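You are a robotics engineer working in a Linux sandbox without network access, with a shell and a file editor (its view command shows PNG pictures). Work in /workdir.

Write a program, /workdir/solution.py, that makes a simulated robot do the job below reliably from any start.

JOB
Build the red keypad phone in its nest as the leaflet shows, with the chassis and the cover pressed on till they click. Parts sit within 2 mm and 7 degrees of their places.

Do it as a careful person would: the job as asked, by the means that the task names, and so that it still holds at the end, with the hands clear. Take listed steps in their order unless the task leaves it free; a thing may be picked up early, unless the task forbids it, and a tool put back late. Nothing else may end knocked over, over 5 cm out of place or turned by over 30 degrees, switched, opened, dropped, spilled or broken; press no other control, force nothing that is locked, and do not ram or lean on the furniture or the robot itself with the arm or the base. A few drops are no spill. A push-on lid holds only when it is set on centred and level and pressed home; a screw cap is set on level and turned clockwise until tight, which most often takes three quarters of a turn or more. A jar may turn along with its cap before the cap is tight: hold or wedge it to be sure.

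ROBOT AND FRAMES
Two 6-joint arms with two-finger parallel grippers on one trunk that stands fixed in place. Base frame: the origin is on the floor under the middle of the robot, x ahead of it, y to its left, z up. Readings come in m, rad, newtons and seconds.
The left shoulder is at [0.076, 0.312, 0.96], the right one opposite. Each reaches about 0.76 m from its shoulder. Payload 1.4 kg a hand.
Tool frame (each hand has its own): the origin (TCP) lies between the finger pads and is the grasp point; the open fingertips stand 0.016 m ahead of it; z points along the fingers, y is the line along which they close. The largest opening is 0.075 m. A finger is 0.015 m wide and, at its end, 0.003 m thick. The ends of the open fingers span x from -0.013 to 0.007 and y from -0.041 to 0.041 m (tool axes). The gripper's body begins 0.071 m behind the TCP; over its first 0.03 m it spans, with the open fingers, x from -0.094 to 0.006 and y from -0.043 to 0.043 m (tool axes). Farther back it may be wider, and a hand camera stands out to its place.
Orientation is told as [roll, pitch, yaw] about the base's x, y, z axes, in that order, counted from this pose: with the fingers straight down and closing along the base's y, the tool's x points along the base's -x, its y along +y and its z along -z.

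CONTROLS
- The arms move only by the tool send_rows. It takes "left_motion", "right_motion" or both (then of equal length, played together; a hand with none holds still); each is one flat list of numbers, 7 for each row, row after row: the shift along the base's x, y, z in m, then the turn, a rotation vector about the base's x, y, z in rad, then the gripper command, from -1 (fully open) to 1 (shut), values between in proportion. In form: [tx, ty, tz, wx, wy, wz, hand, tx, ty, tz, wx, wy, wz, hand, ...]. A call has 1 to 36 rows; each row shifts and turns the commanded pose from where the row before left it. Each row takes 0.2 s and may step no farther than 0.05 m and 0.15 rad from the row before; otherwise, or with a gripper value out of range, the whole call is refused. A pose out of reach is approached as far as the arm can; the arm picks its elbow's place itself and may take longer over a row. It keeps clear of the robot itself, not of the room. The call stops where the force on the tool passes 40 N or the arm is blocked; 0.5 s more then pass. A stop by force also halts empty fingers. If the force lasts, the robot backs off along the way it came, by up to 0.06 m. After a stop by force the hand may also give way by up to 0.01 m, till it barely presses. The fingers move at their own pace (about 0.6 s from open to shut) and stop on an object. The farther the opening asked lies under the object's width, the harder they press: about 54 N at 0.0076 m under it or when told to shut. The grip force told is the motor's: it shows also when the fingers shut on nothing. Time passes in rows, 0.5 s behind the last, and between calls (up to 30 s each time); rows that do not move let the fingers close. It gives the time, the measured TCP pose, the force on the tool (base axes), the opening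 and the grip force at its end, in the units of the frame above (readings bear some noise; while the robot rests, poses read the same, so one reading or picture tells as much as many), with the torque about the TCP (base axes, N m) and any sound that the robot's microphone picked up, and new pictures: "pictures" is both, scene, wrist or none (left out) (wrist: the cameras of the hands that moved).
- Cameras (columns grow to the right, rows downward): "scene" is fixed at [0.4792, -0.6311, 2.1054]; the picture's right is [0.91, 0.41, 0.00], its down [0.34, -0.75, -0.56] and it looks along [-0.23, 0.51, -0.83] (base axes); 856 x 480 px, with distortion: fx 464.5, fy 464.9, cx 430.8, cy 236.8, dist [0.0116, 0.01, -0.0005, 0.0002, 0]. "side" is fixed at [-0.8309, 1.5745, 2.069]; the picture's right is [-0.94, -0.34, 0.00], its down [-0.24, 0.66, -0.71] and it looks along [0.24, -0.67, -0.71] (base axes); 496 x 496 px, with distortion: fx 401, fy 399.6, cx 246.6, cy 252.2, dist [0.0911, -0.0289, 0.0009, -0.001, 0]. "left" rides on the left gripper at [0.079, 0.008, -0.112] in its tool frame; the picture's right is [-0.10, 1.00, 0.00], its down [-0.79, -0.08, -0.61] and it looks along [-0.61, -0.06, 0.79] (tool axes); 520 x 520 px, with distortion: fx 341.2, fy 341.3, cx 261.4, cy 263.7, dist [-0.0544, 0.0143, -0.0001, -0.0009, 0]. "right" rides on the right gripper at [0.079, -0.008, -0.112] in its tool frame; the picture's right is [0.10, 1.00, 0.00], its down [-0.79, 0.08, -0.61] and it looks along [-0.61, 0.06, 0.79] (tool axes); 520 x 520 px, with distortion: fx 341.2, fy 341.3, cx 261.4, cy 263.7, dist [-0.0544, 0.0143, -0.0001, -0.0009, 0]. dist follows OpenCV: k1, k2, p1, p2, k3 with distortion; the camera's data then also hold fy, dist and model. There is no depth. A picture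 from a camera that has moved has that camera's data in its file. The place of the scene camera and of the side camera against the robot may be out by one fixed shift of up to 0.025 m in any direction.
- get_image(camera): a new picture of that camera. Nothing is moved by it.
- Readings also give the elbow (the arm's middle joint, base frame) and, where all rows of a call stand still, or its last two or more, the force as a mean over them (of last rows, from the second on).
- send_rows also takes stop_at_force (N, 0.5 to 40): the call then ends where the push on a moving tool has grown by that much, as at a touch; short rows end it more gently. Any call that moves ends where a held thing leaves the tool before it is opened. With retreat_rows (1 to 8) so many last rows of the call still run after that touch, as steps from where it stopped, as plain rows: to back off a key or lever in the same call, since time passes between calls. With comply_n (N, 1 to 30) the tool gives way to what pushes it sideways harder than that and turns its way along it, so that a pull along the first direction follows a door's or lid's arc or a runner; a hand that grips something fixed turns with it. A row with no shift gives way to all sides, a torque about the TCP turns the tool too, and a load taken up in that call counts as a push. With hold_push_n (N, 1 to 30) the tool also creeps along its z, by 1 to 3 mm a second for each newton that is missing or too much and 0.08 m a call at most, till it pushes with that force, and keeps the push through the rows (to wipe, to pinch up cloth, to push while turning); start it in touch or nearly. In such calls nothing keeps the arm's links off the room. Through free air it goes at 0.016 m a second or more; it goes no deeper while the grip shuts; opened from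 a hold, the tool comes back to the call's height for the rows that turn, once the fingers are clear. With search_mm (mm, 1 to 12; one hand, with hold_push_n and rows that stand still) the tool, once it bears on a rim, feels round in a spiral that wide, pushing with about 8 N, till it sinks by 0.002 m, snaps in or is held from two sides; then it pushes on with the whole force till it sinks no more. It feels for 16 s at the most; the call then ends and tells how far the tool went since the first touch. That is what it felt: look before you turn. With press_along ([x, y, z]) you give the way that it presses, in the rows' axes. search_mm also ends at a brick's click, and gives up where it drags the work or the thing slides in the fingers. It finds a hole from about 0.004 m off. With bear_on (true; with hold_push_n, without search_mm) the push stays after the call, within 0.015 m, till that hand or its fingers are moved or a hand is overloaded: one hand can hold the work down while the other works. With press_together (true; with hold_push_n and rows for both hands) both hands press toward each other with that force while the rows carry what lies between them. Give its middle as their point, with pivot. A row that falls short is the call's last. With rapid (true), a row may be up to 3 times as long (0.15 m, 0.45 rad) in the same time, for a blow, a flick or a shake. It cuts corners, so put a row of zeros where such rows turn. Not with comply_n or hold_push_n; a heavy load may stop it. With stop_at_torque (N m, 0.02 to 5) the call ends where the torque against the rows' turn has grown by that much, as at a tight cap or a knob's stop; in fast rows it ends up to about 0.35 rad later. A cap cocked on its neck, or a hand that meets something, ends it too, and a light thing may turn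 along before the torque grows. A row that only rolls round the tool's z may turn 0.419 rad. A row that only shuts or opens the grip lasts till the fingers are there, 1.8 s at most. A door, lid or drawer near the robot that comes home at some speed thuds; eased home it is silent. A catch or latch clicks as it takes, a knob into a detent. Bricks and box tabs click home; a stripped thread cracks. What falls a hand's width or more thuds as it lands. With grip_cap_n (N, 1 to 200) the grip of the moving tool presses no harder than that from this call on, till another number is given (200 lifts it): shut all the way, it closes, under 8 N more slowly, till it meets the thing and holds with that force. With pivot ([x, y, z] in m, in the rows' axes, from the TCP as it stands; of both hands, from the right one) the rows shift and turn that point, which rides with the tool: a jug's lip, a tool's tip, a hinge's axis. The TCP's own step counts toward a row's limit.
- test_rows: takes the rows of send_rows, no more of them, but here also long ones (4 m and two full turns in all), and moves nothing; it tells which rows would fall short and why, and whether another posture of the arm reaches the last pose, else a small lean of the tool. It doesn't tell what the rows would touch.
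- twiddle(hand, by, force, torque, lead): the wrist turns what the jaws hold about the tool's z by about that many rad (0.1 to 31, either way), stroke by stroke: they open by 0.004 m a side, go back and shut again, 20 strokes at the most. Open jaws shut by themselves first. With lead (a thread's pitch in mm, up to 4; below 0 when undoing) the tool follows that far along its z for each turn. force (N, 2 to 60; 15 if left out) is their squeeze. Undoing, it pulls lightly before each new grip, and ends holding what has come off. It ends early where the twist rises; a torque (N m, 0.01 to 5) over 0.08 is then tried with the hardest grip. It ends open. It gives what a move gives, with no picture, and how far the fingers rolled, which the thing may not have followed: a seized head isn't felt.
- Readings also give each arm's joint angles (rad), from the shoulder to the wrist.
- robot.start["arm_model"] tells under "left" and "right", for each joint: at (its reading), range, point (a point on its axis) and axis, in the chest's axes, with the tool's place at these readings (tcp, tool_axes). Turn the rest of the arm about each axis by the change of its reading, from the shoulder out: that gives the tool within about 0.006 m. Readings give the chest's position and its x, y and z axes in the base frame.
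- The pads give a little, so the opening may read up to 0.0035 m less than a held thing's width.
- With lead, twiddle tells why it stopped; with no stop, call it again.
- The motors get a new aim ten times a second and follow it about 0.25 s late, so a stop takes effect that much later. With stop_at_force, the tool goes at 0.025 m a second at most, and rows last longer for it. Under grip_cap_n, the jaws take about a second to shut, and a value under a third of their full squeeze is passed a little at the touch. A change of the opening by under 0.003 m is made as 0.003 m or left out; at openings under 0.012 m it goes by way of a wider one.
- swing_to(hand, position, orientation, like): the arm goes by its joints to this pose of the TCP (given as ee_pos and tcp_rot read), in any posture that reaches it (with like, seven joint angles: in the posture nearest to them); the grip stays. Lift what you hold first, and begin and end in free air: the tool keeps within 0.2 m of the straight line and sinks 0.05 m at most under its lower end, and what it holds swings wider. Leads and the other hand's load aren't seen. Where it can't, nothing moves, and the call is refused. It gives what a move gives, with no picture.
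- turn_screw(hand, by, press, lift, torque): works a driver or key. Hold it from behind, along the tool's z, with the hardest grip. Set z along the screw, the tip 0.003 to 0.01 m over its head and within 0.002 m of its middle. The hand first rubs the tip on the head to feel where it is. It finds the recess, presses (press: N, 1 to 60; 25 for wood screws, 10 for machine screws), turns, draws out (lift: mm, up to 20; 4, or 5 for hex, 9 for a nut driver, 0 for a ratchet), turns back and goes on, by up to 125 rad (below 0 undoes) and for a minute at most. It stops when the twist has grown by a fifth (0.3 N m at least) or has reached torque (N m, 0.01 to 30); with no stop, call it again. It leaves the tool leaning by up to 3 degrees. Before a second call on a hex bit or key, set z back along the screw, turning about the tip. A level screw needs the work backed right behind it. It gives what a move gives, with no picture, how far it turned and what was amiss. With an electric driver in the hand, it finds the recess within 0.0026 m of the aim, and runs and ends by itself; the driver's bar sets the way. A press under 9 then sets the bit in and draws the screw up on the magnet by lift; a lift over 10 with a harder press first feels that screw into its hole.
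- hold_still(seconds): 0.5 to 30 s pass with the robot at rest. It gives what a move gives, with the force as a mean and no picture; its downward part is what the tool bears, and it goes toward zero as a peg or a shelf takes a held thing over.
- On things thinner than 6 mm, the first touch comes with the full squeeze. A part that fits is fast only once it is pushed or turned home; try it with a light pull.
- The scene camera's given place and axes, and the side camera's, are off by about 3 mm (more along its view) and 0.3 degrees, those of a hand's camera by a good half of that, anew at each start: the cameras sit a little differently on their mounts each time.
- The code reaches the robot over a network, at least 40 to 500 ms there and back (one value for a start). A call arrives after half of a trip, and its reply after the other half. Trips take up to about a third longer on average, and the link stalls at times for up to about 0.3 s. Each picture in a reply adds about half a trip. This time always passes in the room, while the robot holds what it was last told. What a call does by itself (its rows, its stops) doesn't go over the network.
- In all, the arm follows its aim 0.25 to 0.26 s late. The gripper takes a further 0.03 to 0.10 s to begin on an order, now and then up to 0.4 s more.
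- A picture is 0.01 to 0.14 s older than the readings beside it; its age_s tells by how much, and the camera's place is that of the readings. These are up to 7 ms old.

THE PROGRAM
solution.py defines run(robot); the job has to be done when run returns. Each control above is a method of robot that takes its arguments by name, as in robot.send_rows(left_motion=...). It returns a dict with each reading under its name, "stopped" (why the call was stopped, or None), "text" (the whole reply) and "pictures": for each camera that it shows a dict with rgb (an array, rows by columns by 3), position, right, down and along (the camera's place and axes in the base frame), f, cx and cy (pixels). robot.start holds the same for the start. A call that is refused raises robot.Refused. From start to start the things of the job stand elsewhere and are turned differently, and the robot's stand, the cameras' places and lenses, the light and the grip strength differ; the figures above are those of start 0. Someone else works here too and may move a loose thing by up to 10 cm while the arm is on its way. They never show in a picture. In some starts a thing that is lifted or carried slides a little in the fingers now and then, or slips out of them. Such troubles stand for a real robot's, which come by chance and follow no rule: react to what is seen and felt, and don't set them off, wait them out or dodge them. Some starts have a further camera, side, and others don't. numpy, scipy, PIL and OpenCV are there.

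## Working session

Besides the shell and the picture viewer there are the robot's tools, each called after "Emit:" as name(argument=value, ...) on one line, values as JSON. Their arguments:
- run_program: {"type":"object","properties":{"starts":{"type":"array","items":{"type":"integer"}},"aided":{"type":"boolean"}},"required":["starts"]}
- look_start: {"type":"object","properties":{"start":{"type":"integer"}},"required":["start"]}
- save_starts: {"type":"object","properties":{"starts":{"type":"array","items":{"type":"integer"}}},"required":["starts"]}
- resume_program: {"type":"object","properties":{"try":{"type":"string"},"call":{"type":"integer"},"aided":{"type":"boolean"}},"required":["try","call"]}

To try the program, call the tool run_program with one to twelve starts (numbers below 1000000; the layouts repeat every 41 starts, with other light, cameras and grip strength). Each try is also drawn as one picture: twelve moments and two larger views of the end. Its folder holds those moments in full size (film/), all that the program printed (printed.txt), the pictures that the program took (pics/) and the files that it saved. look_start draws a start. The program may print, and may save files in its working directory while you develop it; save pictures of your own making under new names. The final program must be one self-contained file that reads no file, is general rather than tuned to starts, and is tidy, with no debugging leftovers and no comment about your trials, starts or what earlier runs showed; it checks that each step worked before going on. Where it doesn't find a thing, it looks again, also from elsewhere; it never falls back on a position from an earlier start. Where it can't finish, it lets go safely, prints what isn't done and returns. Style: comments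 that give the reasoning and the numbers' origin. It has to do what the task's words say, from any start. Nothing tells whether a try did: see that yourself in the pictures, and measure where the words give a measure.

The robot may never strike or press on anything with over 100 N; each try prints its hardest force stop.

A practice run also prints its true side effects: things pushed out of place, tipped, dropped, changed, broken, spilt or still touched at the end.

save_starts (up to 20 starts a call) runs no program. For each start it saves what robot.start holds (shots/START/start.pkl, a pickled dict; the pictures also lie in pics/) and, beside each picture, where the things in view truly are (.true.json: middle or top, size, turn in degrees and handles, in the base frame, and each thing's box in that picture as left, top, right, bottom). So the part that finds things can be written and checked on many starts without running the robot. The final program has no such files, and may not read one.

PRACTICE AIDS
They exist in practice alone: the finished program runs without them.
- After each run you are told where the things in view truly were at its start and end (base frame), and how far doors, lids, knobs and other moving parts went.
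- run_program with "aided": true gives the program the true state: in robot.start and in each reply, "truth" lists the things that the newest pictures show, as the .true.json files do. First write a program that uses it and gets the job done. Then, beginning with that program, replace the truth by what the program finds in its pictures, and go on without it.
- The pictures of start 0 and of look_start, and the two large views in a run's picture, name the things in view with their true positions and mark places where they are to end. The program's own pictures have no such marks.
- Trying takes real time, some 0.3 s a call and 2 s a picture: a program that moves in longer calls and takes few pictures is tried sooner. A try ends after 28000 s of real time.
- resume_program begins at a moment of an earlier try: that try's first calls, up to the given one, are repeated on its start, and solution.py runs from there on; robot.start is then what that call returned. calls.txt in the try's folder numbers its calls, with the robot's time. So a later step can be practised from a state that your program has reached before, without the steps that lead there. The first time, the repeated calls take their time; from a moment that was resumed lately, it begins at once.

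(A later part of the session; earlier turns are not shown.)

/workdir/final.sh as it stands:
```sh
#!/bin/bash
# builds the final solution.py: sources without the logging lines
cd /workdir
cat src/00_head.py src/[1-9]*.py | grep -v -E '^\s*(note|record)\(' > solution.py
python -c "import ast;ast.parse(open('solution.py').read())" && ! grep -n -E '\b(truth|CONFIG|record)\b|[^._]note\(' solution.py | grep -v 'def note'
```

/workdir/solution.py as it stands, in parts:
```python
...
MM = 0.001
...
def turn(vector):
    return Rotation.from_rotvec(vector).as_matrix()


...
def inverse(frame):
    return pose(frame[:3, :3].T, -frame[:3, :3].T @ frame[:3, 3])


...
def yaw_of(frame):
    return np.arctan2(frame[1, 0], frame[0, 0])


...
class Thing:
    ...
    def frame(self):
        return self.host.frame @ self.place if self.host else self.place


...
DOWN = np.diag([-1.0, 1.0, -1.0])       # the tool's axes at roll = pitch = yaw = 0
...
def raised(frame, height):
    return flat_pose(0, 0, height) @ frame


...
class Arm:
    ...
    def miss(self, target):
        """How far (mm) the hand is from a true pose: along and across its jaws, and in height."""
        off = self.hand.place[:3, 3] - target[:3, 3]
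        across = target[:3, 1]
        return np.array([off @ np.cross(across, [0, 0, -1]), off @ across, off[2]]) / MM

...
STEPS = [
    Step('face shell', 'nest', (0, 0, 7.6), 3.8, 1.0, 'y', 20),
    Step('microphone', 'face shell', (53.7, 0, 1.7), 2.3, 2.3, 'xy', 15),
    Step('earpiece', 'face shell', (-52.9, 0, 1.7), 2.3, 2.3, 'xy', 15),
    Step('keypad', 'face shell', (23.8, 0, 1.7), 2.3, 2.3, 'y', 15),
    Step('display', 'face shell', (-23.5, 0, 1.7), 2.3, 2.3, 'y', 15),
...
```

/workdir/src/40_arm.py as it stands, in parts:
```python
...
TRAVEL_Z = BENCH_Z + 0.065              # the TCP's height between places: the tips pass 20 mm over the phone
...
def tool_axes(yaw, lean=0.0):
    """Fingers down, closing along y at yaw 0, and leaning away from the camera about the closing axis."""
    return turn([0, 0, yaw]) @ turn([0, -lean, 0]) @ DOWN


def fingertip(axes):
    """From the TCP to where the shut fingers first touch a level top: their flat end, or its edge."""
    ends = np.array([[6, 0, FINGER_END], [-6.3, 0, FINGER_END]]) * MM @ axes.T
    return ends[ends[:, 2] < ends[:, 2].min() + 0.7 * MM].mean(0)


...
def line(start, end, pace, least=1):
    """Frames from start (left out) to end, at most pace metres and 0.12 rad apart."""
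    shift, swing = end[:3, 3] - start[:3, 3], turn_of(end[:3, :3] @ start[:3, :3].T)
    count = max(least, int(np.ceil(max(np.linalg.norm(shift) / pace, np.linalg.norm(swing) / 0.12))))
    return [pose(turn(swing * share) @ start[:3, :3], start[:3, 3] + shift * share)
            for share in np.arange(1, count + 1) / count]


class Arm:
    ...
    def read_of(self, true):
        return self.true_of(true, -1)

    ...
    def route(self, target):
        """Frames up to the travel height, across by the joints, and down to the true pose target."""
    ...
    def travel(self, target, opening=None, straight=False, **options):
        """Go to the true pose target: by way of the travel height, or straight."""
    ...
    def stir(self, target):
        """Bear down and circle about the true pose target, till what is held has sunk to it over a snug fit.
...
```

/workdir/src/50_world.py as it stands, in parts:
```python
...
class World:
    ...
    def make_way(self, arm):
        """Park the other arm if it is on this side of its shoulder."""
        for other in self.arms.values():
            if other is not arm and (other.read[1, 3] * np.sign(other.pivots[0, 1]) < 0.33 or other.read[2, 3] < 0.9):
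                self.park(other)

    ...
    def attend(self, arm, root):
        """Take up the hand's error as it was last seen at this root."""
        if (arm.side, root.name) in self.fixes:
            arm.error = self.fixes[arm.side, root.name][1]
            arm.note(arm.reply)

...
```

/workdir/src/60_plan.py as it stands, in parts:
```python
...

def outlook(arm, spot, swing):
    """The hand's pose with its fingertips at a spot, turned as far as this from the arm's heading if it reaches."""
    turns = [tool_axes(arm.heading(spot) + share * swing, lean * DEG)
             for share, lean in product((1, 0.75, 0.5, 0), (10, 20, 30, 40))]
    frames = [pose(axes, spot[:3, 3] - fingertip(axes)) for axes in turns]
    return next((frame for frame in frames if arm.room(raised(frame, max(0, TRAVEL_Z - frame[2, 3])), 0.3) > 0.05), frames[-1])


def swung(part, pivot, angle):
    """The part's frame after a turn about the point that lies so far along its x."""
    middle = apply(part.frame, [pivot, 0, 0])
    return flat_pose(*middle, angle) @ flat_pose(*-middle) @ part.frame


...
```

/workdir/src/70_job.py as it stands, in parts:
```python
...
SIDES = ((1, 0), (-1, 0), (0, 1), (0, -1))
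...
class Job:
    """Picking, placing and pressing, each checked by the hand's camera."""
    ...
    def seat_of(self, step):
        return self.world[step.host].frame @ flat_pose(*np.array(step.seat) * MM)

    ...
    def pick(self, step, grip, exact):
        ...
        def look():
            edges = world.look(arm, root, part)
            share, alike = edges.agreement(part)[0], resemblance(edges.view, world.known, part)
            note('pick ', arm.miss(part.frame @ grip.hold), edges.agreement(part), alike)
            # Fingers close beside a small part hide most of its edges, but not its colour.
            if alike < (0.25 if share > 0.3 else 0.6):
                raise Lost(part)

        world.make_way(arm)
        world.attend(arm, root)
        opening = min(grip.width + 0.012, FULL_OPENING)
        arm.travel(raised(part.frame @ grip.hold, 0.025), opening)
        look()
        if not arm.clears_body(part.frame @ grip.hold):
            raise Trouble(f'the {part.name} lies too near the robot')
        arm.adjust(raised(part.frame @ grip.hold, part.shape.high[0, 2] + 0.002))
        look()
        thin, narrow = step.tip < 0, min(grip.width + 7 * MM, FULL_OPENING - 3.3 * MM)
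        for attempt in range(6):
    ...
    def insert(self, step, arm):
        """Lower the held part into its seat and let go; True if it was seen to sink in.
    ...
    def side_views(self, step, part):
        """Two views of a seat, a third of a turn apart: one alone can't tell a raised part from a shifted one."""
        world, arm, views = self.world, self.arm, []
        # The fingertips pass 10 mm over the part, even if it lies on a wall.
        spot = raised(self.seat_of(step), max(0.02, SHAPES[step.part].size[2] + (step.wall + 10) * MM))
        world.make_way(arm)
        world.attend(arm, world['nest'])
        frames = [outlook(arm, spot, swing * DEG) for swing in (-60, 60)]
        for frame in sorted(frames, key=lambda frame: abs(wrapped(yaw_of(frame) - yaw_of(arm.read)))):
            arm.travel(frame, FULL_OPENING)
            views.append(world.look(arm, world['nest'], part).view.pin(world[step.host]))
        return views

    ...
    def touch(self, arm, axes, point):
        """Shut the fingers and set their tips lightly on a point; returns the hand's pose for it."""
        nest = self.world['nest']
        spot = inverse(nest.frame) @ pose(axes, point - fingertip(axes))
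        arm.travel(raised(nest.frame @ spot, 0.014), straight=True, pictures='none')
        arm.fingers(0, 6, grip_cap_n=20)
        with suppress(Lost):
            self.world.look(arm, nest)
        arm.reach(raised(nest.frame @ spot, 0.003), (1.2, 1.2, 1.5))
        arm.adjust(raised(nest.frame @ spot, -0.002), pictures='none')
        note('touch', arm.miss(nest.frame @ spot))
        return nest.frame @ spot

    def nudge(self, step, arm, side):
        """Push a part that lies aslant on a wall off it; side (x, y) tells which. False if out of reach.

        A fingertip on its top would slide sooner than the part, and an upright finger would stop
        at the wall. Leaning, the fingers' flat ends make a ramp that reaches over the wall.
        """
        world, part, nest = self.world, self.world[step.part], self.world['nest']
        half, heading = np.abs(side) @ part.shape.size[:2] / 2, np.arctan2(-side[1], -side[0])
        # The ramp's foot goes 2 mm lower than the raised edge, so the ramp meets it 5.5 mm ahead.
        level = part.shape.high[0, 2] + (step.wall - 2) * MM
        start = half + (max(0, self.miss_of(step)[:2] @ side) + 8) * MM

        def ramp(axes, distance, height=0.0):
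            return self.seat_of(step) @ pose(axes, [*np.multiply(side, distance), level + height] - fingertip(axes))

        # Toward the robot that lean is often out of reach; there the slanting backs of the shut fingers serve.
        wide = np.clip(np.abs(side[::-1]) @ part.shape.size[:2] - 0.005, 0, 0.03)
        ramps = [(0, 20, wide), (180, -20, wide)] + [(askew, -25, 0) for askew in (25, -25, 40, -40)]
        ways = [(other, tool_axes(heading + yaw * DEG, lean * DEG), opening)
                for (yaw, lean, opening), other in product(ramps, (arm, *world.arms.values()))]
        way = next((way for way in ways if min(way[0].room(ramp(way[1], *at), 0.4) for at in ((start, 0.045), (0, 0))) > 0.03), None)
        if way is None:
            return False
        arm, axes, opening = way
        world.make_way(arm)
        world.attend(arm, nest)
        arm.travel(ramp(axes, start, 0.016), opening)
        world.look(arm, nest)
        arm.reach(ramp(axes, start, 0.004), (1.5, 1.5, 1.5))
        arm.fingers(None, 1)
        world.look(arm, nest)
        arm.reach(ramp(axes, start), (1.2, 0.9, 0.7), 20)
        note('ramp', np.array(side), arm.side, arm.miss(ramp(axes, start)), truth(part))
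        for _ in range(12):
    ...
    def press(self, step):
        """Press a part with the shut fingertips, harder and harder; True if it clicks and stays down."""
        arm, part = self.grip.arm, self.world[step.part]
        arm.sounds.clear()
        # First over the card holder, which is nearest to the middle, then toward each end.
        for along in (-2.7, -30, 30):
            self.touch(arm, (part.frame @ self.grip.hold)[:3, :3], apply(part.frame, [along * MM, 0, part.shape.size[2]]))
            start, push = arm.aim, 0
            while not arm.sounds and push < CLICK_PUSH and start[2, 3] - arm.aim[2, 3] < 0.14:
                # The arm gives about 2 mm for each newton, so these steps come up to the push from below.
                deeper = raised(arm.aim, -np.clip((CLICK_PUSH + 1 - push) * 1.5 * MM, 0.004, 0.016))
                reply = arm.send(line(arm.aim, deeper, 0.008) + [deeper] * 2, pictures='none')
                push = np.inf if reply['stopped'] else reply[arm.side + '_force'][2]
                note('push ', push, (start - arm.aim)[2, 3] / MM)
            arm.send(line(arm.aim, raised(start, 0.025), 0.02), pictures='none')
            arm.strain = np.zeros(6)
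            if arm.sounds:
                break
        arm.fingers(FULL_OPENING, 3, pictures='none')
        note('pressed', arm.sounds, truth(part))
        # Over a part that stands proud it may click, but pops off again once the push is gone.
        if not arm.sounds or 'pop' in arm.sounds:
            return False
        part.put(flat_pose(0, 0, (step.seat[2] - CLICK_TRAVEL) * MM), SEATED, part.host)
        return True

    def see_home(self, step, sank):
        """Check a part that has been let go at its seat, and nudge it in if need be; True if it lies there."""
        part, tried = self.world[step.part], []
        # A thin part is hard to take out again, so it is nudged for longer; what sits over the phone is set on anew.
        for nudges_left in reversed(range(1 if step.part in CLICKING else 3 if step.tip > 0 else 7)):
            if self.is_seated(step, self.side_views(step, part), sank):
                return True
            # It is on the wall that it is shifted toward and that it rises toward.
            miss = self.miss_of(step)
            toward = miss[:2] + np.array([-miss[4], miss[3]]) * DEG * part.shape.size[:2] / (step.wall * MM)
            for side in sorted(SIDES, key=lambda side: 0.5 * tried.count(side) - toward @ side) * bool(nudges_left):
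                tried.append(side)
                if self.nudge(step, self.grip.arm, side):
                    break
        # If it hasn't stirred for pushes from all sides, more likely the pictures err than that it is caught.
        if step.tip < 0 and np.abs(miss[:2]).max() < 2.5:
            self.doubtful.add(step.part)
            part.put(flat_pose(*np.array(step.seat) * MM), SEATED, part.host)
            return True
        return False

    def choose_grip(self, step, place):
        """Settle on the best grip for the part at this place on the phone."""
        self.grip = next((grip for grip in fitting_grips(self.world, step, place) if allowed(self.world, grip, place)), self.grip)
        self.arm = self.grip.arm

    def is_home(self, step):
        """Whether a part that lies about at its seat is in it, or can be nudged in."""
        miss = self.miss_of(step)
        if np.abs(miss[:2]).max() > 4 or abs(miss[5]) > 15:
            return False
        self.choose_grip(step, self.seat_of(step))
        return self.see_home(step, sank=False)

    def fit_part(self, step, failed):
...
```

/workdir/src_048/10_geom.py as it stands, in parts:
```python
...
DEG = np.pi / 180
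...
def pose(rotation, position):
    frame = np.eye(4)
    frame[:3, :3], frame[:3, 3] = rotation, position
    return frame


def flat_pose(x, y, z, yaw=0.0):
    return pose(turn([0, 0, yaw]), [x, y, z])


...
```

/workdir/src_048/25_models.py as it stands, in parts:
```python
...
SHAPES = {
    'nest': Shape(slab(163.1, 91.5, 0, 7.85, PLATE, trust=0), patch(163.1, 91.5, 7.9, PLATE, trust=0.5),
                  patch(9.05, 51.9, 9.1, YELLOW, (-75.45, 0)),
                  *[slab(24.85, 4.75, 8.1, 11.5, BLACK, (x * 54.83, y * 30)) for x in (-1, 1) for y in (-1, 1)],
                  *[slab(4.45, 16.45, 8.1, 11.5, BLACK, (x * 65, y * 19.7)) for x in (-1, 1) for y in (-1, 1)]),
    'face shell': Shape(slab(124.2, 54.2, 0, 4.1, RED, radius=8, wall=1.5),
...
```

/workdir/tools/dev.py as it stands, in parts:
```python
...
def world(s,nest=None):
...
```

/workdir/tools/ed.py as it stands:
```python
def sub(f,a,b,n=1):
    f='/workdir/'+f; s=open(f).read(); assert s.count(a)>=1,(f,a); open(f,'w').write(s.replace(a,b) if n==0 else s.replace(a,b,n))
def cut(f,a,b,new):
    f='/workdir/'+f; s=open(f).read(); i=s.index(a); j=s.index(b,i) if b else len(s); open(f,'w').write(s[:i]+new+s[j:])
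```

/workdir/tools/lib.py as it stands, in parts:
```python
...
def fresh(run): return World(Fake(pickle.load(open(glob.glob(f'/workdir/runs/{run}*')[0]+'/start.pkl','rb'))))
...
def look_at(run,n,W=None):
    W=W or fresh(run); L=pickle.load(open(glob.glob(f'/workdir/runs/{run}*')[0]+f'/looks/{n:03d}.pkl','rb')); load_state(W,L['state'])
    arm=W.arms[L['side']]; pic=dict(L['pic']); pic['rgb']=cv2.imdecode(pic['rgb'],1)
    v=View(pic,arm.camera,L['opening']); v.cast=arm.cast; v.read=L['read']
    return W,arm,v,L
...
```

```bash
cd /workdir && cat > /tmp/e.py <<'E'
from ed import *
J='src/70_job.py'
cut(J,"        # Toward the robot that lean is often out of reach","        world.make_way(arm)\n        world.attend(arm, nest)\n        arm.travel(ramp(","""        # Toward the robot that lean is often out of reach; there the slanting backs of the shut fingers serve.
        wide, ways = np.clip(np.abs(side[::-1]) @ part.shape.size[:2] - 0.005, 0, 0.03), []
        for other, (yaw, lean) in product(world.arms.values(), ((0, 20), (180, -20), (25, -25), (-25, -25), (40, -25), (-40, -25))):
            axes = tool_axes(heading + yaw * DEG, lean * DEG)
            room = min(0.15, *(other.room(ramp(axes, *at), 0.4) for at in ((start, 0.045), (0, 0))))
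            if room > 0.03:
                ways.append((room + 0.05 * (other is arm) - yaw % 180 * 0 - abs(np.sin(yaw * DEG)) / 2, other, axes, wide * (lean != -25)))
        if not ways:
            return False
        _, arm, axes, opening = max(ways, key=lambda way: way[0])
""".replace(" - yaw % 180 * 0",""))
E
PYTHONPATH=tools:$PYTHONPATH python /tmp/e.py
cat > /tmp/b.py <<'E'
import sys; sys.path.insert(0,'/workdir/tools')
from lib import *
W=fresh('048_start133')
for x in (.384,.434,.484):
  for y in (-.09,-.04,.01,.06,.11):
    seat=flat_pose(x,y,.762,-np.pi/2); out=[]
    for side in SIDES:
        heading=np.arctan2(-side[1],-side[0]); ways=[]
        def ramp(axes,d,h=0): return seat@pose(axes,[*np.multiply(side,d),h]-fingertip(axes))
        for other,(yaw,lean) in product(W.arms.values(),((0,20),(180,-20),(25,-25),(-25,-25),(40,-25),(-40,-25))):
            axes=tool_axes(heading+yaw*DEG,lean*DEG)
            room=min(.15,*(other.room(ramp(axes,*at),.4) for at in ((.02,.045),(0,0))))
            if room>.03: ways.append((round(room-abs(np.sin(yaw*DEG))/2,2),other.side[0],yaw))
        out.append(max(ways) if ways else None)
    print(x,y,[(float(o[0]),)+o[1:] if o else o for o in out])
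E
python /tmp/b.py
```

```text
0.384 -0.09 [(0.15, 'r', 0), (0.15, 'r', 180), (-0.06, 'l', 25), (0.15, 'r', 0)]
0.384 -0.04 [(0.15, 'r', 0), (0.15, 'l', 0), (-0.06, 'r', -25), (0.15, 'r', 0)]
0.384 0.01 [(0.15, 'r', 0), (0.15, 'l', 0), (-0.06, 'r', -25), (0.15, 'r', 0)]
0.384 0.06 [(0.15, 'r', 0), (0.15, 'l', 0), (-0.06, 'r', -25), (0.15, 'r', 0)]
0.384 0.11 [(0.15, 'r', 0), (0.15, 'l', 180), (0.05, 'l', 180), (0.15, 'r', 0)]
0.434 -0.09 [(0.15, 'r', 180), (0.15, 'l', 0), (-0.09, 'l', 25), (0.15, 'r', 0)]
0.434 -0.04 [(0.15, 'r', 0), (0.15, 'l', 0), (-0.06, 'l', 25), (0.15, 'r', 0)]
0.434 0.01 [(0.15, 'r', 0), (0.15, 'l', 0), (-0.06, 'r', -25), (0.15, 'r', 0)]
0.434 0.06 [(0.15, 'r', 0), (0.15, 'l', 0), (-0.06, 'r', -25), (0.15, 'r', 0)]
0.434 0.11 [(0.15, 'l', 180), (0.15, 'l', 180), (-0.17, 'l', 40), (0.15, 'l', 0)]
0.484 -0.09 [(0.15, 'r', 180), (-0.06, 'r', 25), (-0.17, 'r', -40), (0.15, 'r', 0)]
0.484 -0.04 [(0.15, 'r', 0), (0.15, 'l', 0), (-0.06, 'l', 25), (0.15, 'r', 0)]
0.484 0.01 [(0.15, 'r', 0), (0.15, 'l', 0), (-0.08, 'r', -25), (0.15, 'r', 0)]
0.484 0.06 [(-0.06, 'l', -25), (0.15, 'l', 180), (-0.11, 'r', -25), (0.15, 'l', 0)]
0.484 0.11 [(-0.06, 'l', -25), (0.15, 'l', 180), (-0.17, 'l', 40), (0.15, 'l', 0)]
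```

```bash
cd /workdir && cat > /tmp/e.py <<'E'
from ed import *
J='src/70_job.py'
sub(J,"def nudge(self, step, arm, side):","def nudge(self, step, side):")
sub(J,"0.05 * (other is arm)","0.05 * (other is self.arm)")
sub(J,"""        _, arm, axes, opening = max(ways, key=lambda way: way[0])
""","""        _, arm, axes, opening = max(ways, key=lambda way: way[0])
        self.arm = arm
""")
sub(J,"self.nudge(step, self.grip.arm, side)","self.nudge(step, side)")
E
PYTHONPATH=tools:$PYTHONPATH python /tmp/e.py
cat > tools/names.py <<'E'
"""undefined globals, unused locals/globals, long lines"""
import sys,symtable,builtins,ast
src=open(sys.argv[1]).read(); top=symtable.symtable(src,'x','exec')
defined={s.get_name() for s in top.get_symbols() if s.is_assigned() or s.is_imported() or s.is_namespace()}|set(dir(builtins))
used=set()
def walk(t):
    for s in t.get_symbols():
        if s.is_referenced() and (s.is_global() or t is top):
            used.add(s.get_name())
            if s.get_name() not in defined: print('undefined',s.get_name(),'in',t.get_name())
    for c in t.get_children(): walk(c)
walk(top)
print('unused globals',sorted(defined-used-set(dir(builtins))))
tree=ast.parse(src)
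for f in ast.walk(tree):
    if isinstance(f,ast.FunctionDef):
        st={n.id for n in ast.walk(f) if isinstance(n,ast.Name) and isinstance(n.ctx,ast.Store)}|{a.arg for a in f.args.args}
        ld={n.id for n in ast.walk(f) if isinstance(n,ast.Name) and isinstance(n.ctx,ast.Load)}
        if st-ld-{'_','self'}: print('unused in',f.name,st-ld-{'_','self'})
attrs={n.attr for n in ast.walk(tree) if isinstance(n,ast.Attribute) and isinstance(n.ctx,ast.Load)}
print('unused methods',[f.name for c in tree.body if isinstance(c,ast.ClassDef) for f in c.body if isinstance(f,ast.FunctionDef) and f.name not in attrs and f.name[:2]!='__'])
print('long lines',sum(len(l)>130 for l in src.split('\n')),'>120:',sum(len(l)>120 for l in src.split('\n')))
E
./final.sh; python tools/names.py solution.py
cat > /tmp/c.py <<'E'
import sys; sys.path.insert(0,'/workdir/tools')
from lib import *
def note(*a): print(*a)
W,arm,v,L=look_at('048_start133',88)
class Bot:
    def __init__(s): s.aim=arm.aim.copy(); s.floor=arm.read[2,3]; s.n=0
    def send_rows(s,**kw):
        rows=np.array(kw['left_motion']).reshape(-1,7); s.n+=len(rows)
        assert np.linalg.norm(rows[:,:3],axis=1).max()<=.05 and np.linalg.norm(rows[:,3:6],axis=1).max()<=.15 and len(rows)<=36
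        for r in rows: s.aim=pose(turn(r[3:6])@s.aim[:3,:3],s.aim[:3,3]+r[:3])
        p=arm.read[:3,3].copy(); d=s.aim[:2,3]-p[:2]; p[:2]+=d*max(0,1-.007/np.linalg.norm(d)); p[2]=max(s.floor,s.aim[2,3])
        return {**arm.reply,'left_ee_pos':p,'stopped':None,'text':'','pictures':{}}
arm.robot=Bot()
job=Job.__new__(Job); job.world=W; job.arm=arm; step=STEPS[6]
g=job.seat_of(step)@inverse(W['chassis'].place)
print(arm.miss(g)); arm.stir(g); print(arm.miss(g),arm.robot.n,(arm.aim-arm.read)[:3,3]/MM)
for s in STEPS:
    spot=raised(job.seat_of(s) if s.host!='chassis' else W['face shell'].frame@flat_pose(*np.array(s.seat)*MM),.02)
    print(s.part,[(round(yaw_of(f@pose(DOWN,[0,0,0]))/DEG),round(np.arccos(-f[2,2])/DEG)) for a in W.arms.values() for f in (outlook(a,spot,w*DEG) for w in (-60,60))])
E
python /tmp/c.py
```

```text
unused globals ['GOLD', 'run']
unused in make_out {'score'}
unused in set_down {'edges'}
unused in insert {'edges'}
unused in look {'word', 'edges'}
unused methods []
long lines 4 >120: 30
[0.72 0.73 1.69]
[ 0.03 -1.86  1.22] 72 [ 2.    0.   -7.98]
face shell [(-89, 10), (31, 10), (-19, 30), (101, 30)]
microphone [(-95, 10), (25, 10), (-24, 10), (96, 10)]
earpiece [(-84, 10), (36, 10), (-1, 40), (104, 40)]
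keypad [(-92, 10), (28, 10), (-21, 20), (99, 20)]
display [(-87, 10), (33, 10), (-18, 40), (102, 40)]
main board [(-89, 10), (31, 10), (-19, 30), (101, 30)]
chassis [(-89, 10), (31, 10), (-19, 30), (101, 30)]
vibration motor [(-88, 10), (32, 10), (-18, 40), (102, 30)]
torch lamp [(-83, 10), (37, 10), (-2, 40), (88, 40)]
camera [(-84, 10), (36, 10), (0, 40), (105, 40)]
aerial [(-95, 10), (25, 10), (-24, 10), (96, 10)]
loudspeaker [(-86, 10), (34, 10), (-17, 40), (103, 40)]
test card [(-89, 10), (31, 10), (-19, 30), (101, 30)]
small battery [(-92, 10), (28, 10), (-22, 20), (98, 20)]
battery cover [(-89, 10), (31, 10), (-19, 30), (101, 30)]
```

```bash
cd /workdir && cat > /tmp/e.py <<'E'
from ed import *
J='src/70_job.py'; P='src/60_plan.py'
cut(P,"def outlook(arm, spot, swing):","def swung(part","""def outlooks(arm, spot):
    \"\"\"The cost and the poses of the hand with its fingertips at a spot, turned 60 degrees to either side if it reaches.\"\"\"
    for swing, lean in product((60, 45, 30), (10, 20, 30, 40)):
        turns = [tool_axes(arm.heading(spot) + side * swing * DEG, lean * DEG) for side in (-1, 1)]
        frames = [pose(axes, spot[:3, 3] - fingertip(axes)) for axes in turns]
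        if all(arm.room(raised(frame, max(0, TRAVEL_Z - frame[2, 3])), 0.3) > 0.05 for frame in frames):
            return lean - swing, frames
    return np.inf, frames


""")
cut(J,"        world, arm, views = self.world, self.arm, []","        for frame in sorted(frames","""        world, views = self.world, []
        # The fingertips pass 10 mm over the part, even if it lies on a wall.
        spot = raised(self.seat_of(step), max(0.02, SHAPES[step.part].size[2] + (step.wall + 10) * MM))
        # A change of hands takes time, so it has to save more than 10 degrees of lean.
        arm = self.arm = min(world.arms.values(), key=lambda arm: outlooks(arm, spot)[0] + 15 * (arm is not self.arm))
        world.make_way(arm)
        world.attend(arm, world['nest'])
        frames = outlooks(arm, spot)[1]
""")
sub(J,"arm.travel(raised(nest.frame @ spot, 0.014), straight=True, pictures='none')","arm.travel(raised(nest.frame @ spot, 0.014), pictures='none')")
sub(J,"""        arm, part = self.grip.arm, self.world[step.part]
        arm.sounds.clear()
""","""        world, part = self.world, self.world[step.part]
        self.choose_grip(step, self.seat_of(step))
        arm = self.arm
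        world.attend(arm, world['nest'])
        arm.sounds.clear()
""")
sub(J,"""        self.arm = self.grip.arm

    def is_home""","""        self.arm = self.grip.arm
        self.world.make_way(self.arm)

    def is_home""")
sub(J,"""        self.choose_grip(step, self.seat_of(step))
        return self.see_home(step, sank=False)
""","""        return self.see_home(step, sank=False)
""")
sub(J,"""        if np.abs(miss[:2]).max() > 4 or abs(miss[5]) > 15:
            return False
        return self.see_home(step, sank=False)
""","""        return np.abs(miss[:2]).max() < 4 and abs(miss[5]) < 15 and self.see_home(step, sank=False)
""")
E
PYTHONPATH=tools:$PYTHONPATH python /tmp/e.py; grep -n 'straight' src/*.py; grep -n 'self.grip' src/70_job.py; sed -n '/def touch/,/def nudge/p;/def press/,/def see_home/p' src/70_job.py
```

```text
src/20_shapes.py:41:        self.straight = (self.high - self.low)[:, :2] / 2 - self.radius[:, None]
src/20_shapes.py:58:        middle, straight, radius = self.middle[number], self.straight[number], self.radius[number]
src/20_shapes.py:59:        spacing = np.clip((straight.max() + radius) / 12, 0.7 * MM, 4 * MM)
src/20_shapes.py:63:            half = straight @ np.abs(along) - (0.6 * MM if radius == 0 else 0)
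src/20_shapes.py:66:                yield middle + out * (straight + radius) + along * half * (2 * share - 1), along, spacing
src/20_shapes.py:70:                yield middle + (out + along) * straight + ray * radius, (-ray[1], ray[0]), spacing
src/30_vision.py:117:        low, high, middle, straight, radius, wall = (values[:len(shape.colour)] for values in (
src/30_vision.py:118:            shape.low, shape.high, shape.middle, shape.straight, shape.radius, shape.wall))
src/30_vision.py:126:            beyond = np.abs(start[:2] + way[..., None] * local[near, None, :2] - middle) - straight
src/40_arm.py:12:STEADY_BEND = 0.7                       # with its elbow straighter than this (rad) the hand wanders by some mm
src/40_arm.py:206:    def travel(self, target, opening=None, straight=False, **options):
src/40_arm.py:207:        """Go to the true pose target: by way of the travel height, or straight."""
src/40_arm.py:208:        aims = line(self.aim, self.read_of(target), 0.025) if straight else self.route(target)
src/40_arm.py:221:        all joints set off together and the hand goes straight.
src/60_plan.py:41:    # The inner face of a finger: a straight front edge, a flat end and a slanting back edge.
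src/60_plan.py:137:    """The grip for the part where it lies, and where to put it down for a better one (None: straight to its seat).
24:        self.arm, self.grip = self.world.arms['right'], None
334:            self.touch(arm, (part.frame @ self.grip.hold)[:3, :3], apply(part.frame, [along * MM, 0, part.shape.size[2]]))
377:        self.grip = next((grip for grip in fitting_grips(self.world, step, place) if allowed(self.world, grip, place)), self.grip)
378:        self.arm = self.grip.arm
392:        self.arm, self.grip = grip.arm, grip
405:            places = sorted(stages(self.world, arm.load), key=lambda stage: awkwardness(self.grip, stage))
406:            self.set_down(arm, next((stage for stage in places if allowed(self.world, self.grip, stage)), places[0]))
412:            self.pick(step, self.grip, exact=True)
    def touch(self, arm, axes, point):
        """Shut the fingers and set their tips lightly on a point; returns the hand's pose for it."""
        nest = self.world['nest']
        spot = inverse(nest.frame) @ pose(axes, point - fingertip(axes))
        arm.travel(raised(nest.frame @ spot, 0.014), pictures='none')
        arm.fingers(0, 6, grip_cap_n=20)
        with suppress(Lost):
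            self.world.look(arm, nest)
        arm.reach(raised(nest.frame @ spot, 0.003), (1.2, 1.2, 1.5))
        arm.adjust(raised(nest.frame @ spot, -0.002), pictures='none')
        note('touch', arm.miss(nest.frame @ spot))
        return nest.frame @ spot

    def nudge(self, step, side):
    def press(self, step):
        """Press a part with the shut fingertips, harder and harder; True if it clicks and stays down."""
        world, part = self.world, self.world[step.part]
        self.choose_grip(step, self.seat_of(step))
        arm = self.arm
        world.attend(arm, world['nest'])
        arm.sounds.clear()
        # First over the card holder, which is nearest to the middle, then toward each end.
        for along in (-2.7, -30, 30):
            self.touch(arm, (part.frame @ self.grip.hold)[:3, :3], apply(part.frame, [along * MM, 0, part.shape.size[2]]))
            start, push = arm.aim, 0
            while not arm.sounds and push < CLICK_PUSH and start[2, 3] - arm.aim[2, 3] < 0.14:
                # The arm gives about 2 mm for each newton, so these steps come up to the push from below.
                deeper = raised(arm.aim, -np.clip((CLICK_PUSH + 1 - push) * 1.5 * MM, 0.004, 0.016))
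                reply = arm.send(line(arm.aim, deeper, 0.008) + [deeper] * 2, pictures='none')
                push = np.inf if reply['stopped'] else reply[arm.side + '_force'][2]
                note('push ', push, (start - arm.aim)[2, 3] / MM)
            arm.send(line(arm.aim, raised(start, 0.025), 0.02), pictures='none')
            arm.strain = np.zeros(6)
            if arm.sounds:
                break
        arm.fingers(FULL_OPENING, 3, pictures='none')
        note('pressed', arm.sounds, truth(part))
        # Over a part that stands proud it may click, but pops off again once the push is gone.
        if not arm.sounds or 'pop' in arm.sounds:
            return False
        part.put(flat_pose(0, 0, (step.seat[2] - CLICK_TRAVEL) * MM), SEATED, part.host)
        return True

    def see_home(self, step, sank):
```

```bash
cd /workdir && cat > /tmp/e.py <<'E'
from ed import *
J='src/70_job.py'; A='src/40_arm.py'
sub(J,"""set their tips lightly on a point; returns the hand's pose for it.\"\"\"""","""set their tips lightly on a point.\"\"\"""")
sub(J,"""        return nest.frame @ spot

""","""
""")
sub(A,"""    def travel(self, target, opening=None, straight=False, **options):
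        \"\"\"Go to the true pose target: by way of the travel height, or straight.\"\"\"
        aims = line(self.aim, self.read_of(target), 0.025) if straight else self.route(target)
""","""    def travel(self, target, opening=None, **options):
        \"\"\"Go to the true pose target through free air.\"\"\"
        aims = self.route(target)
""")
sub('src/20_shapes.py',"","") 
E
PYTHONPATH=tools:$PYTHONPATH python /tmp/e.py; ./final.sh; python tools/names.py solution.py; grep -n GOLD solution.py | head -3
sed -i 's/^for s in STEPS:/for s in []:/' /tmp/c.py; cat >> /tmp/c.py <<'E'
for a in W.arms.values(): print(outlooks(a,raised(job.seat_of(STEPS[2]),.02))[0])
E
python /tmp/c.py; ./build.sh "most=3500"; cp -r src src_050
```

```text
unused globals ['GOLD', 'run']
unused in make_out {'score'}
unused in set_down {'edges'}
unused in insert {'edges'}
unused in look {'word', 'edges'}
unused methods []
long lines 4 >120: 30
80:GOLD, BRASS, LENS = (215, 170, 70), (165, 125, 40), (36, 33, 68)
173:                      *[patch(2, 2.3, 5.3, GOLD, (0, y)) for y in (-5, 5)]),
182:                     *[patch(1.5, 2.7, 10.95, GOLD, (x, y)) for x in (-5.4, -2.8, -0.2) for y in (-4, 4)],
[0.72 0.73 1.69]
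[ 0.03 -1.86  1.22] 72 [ 2.    0.   -7.98]
-50
-5
```

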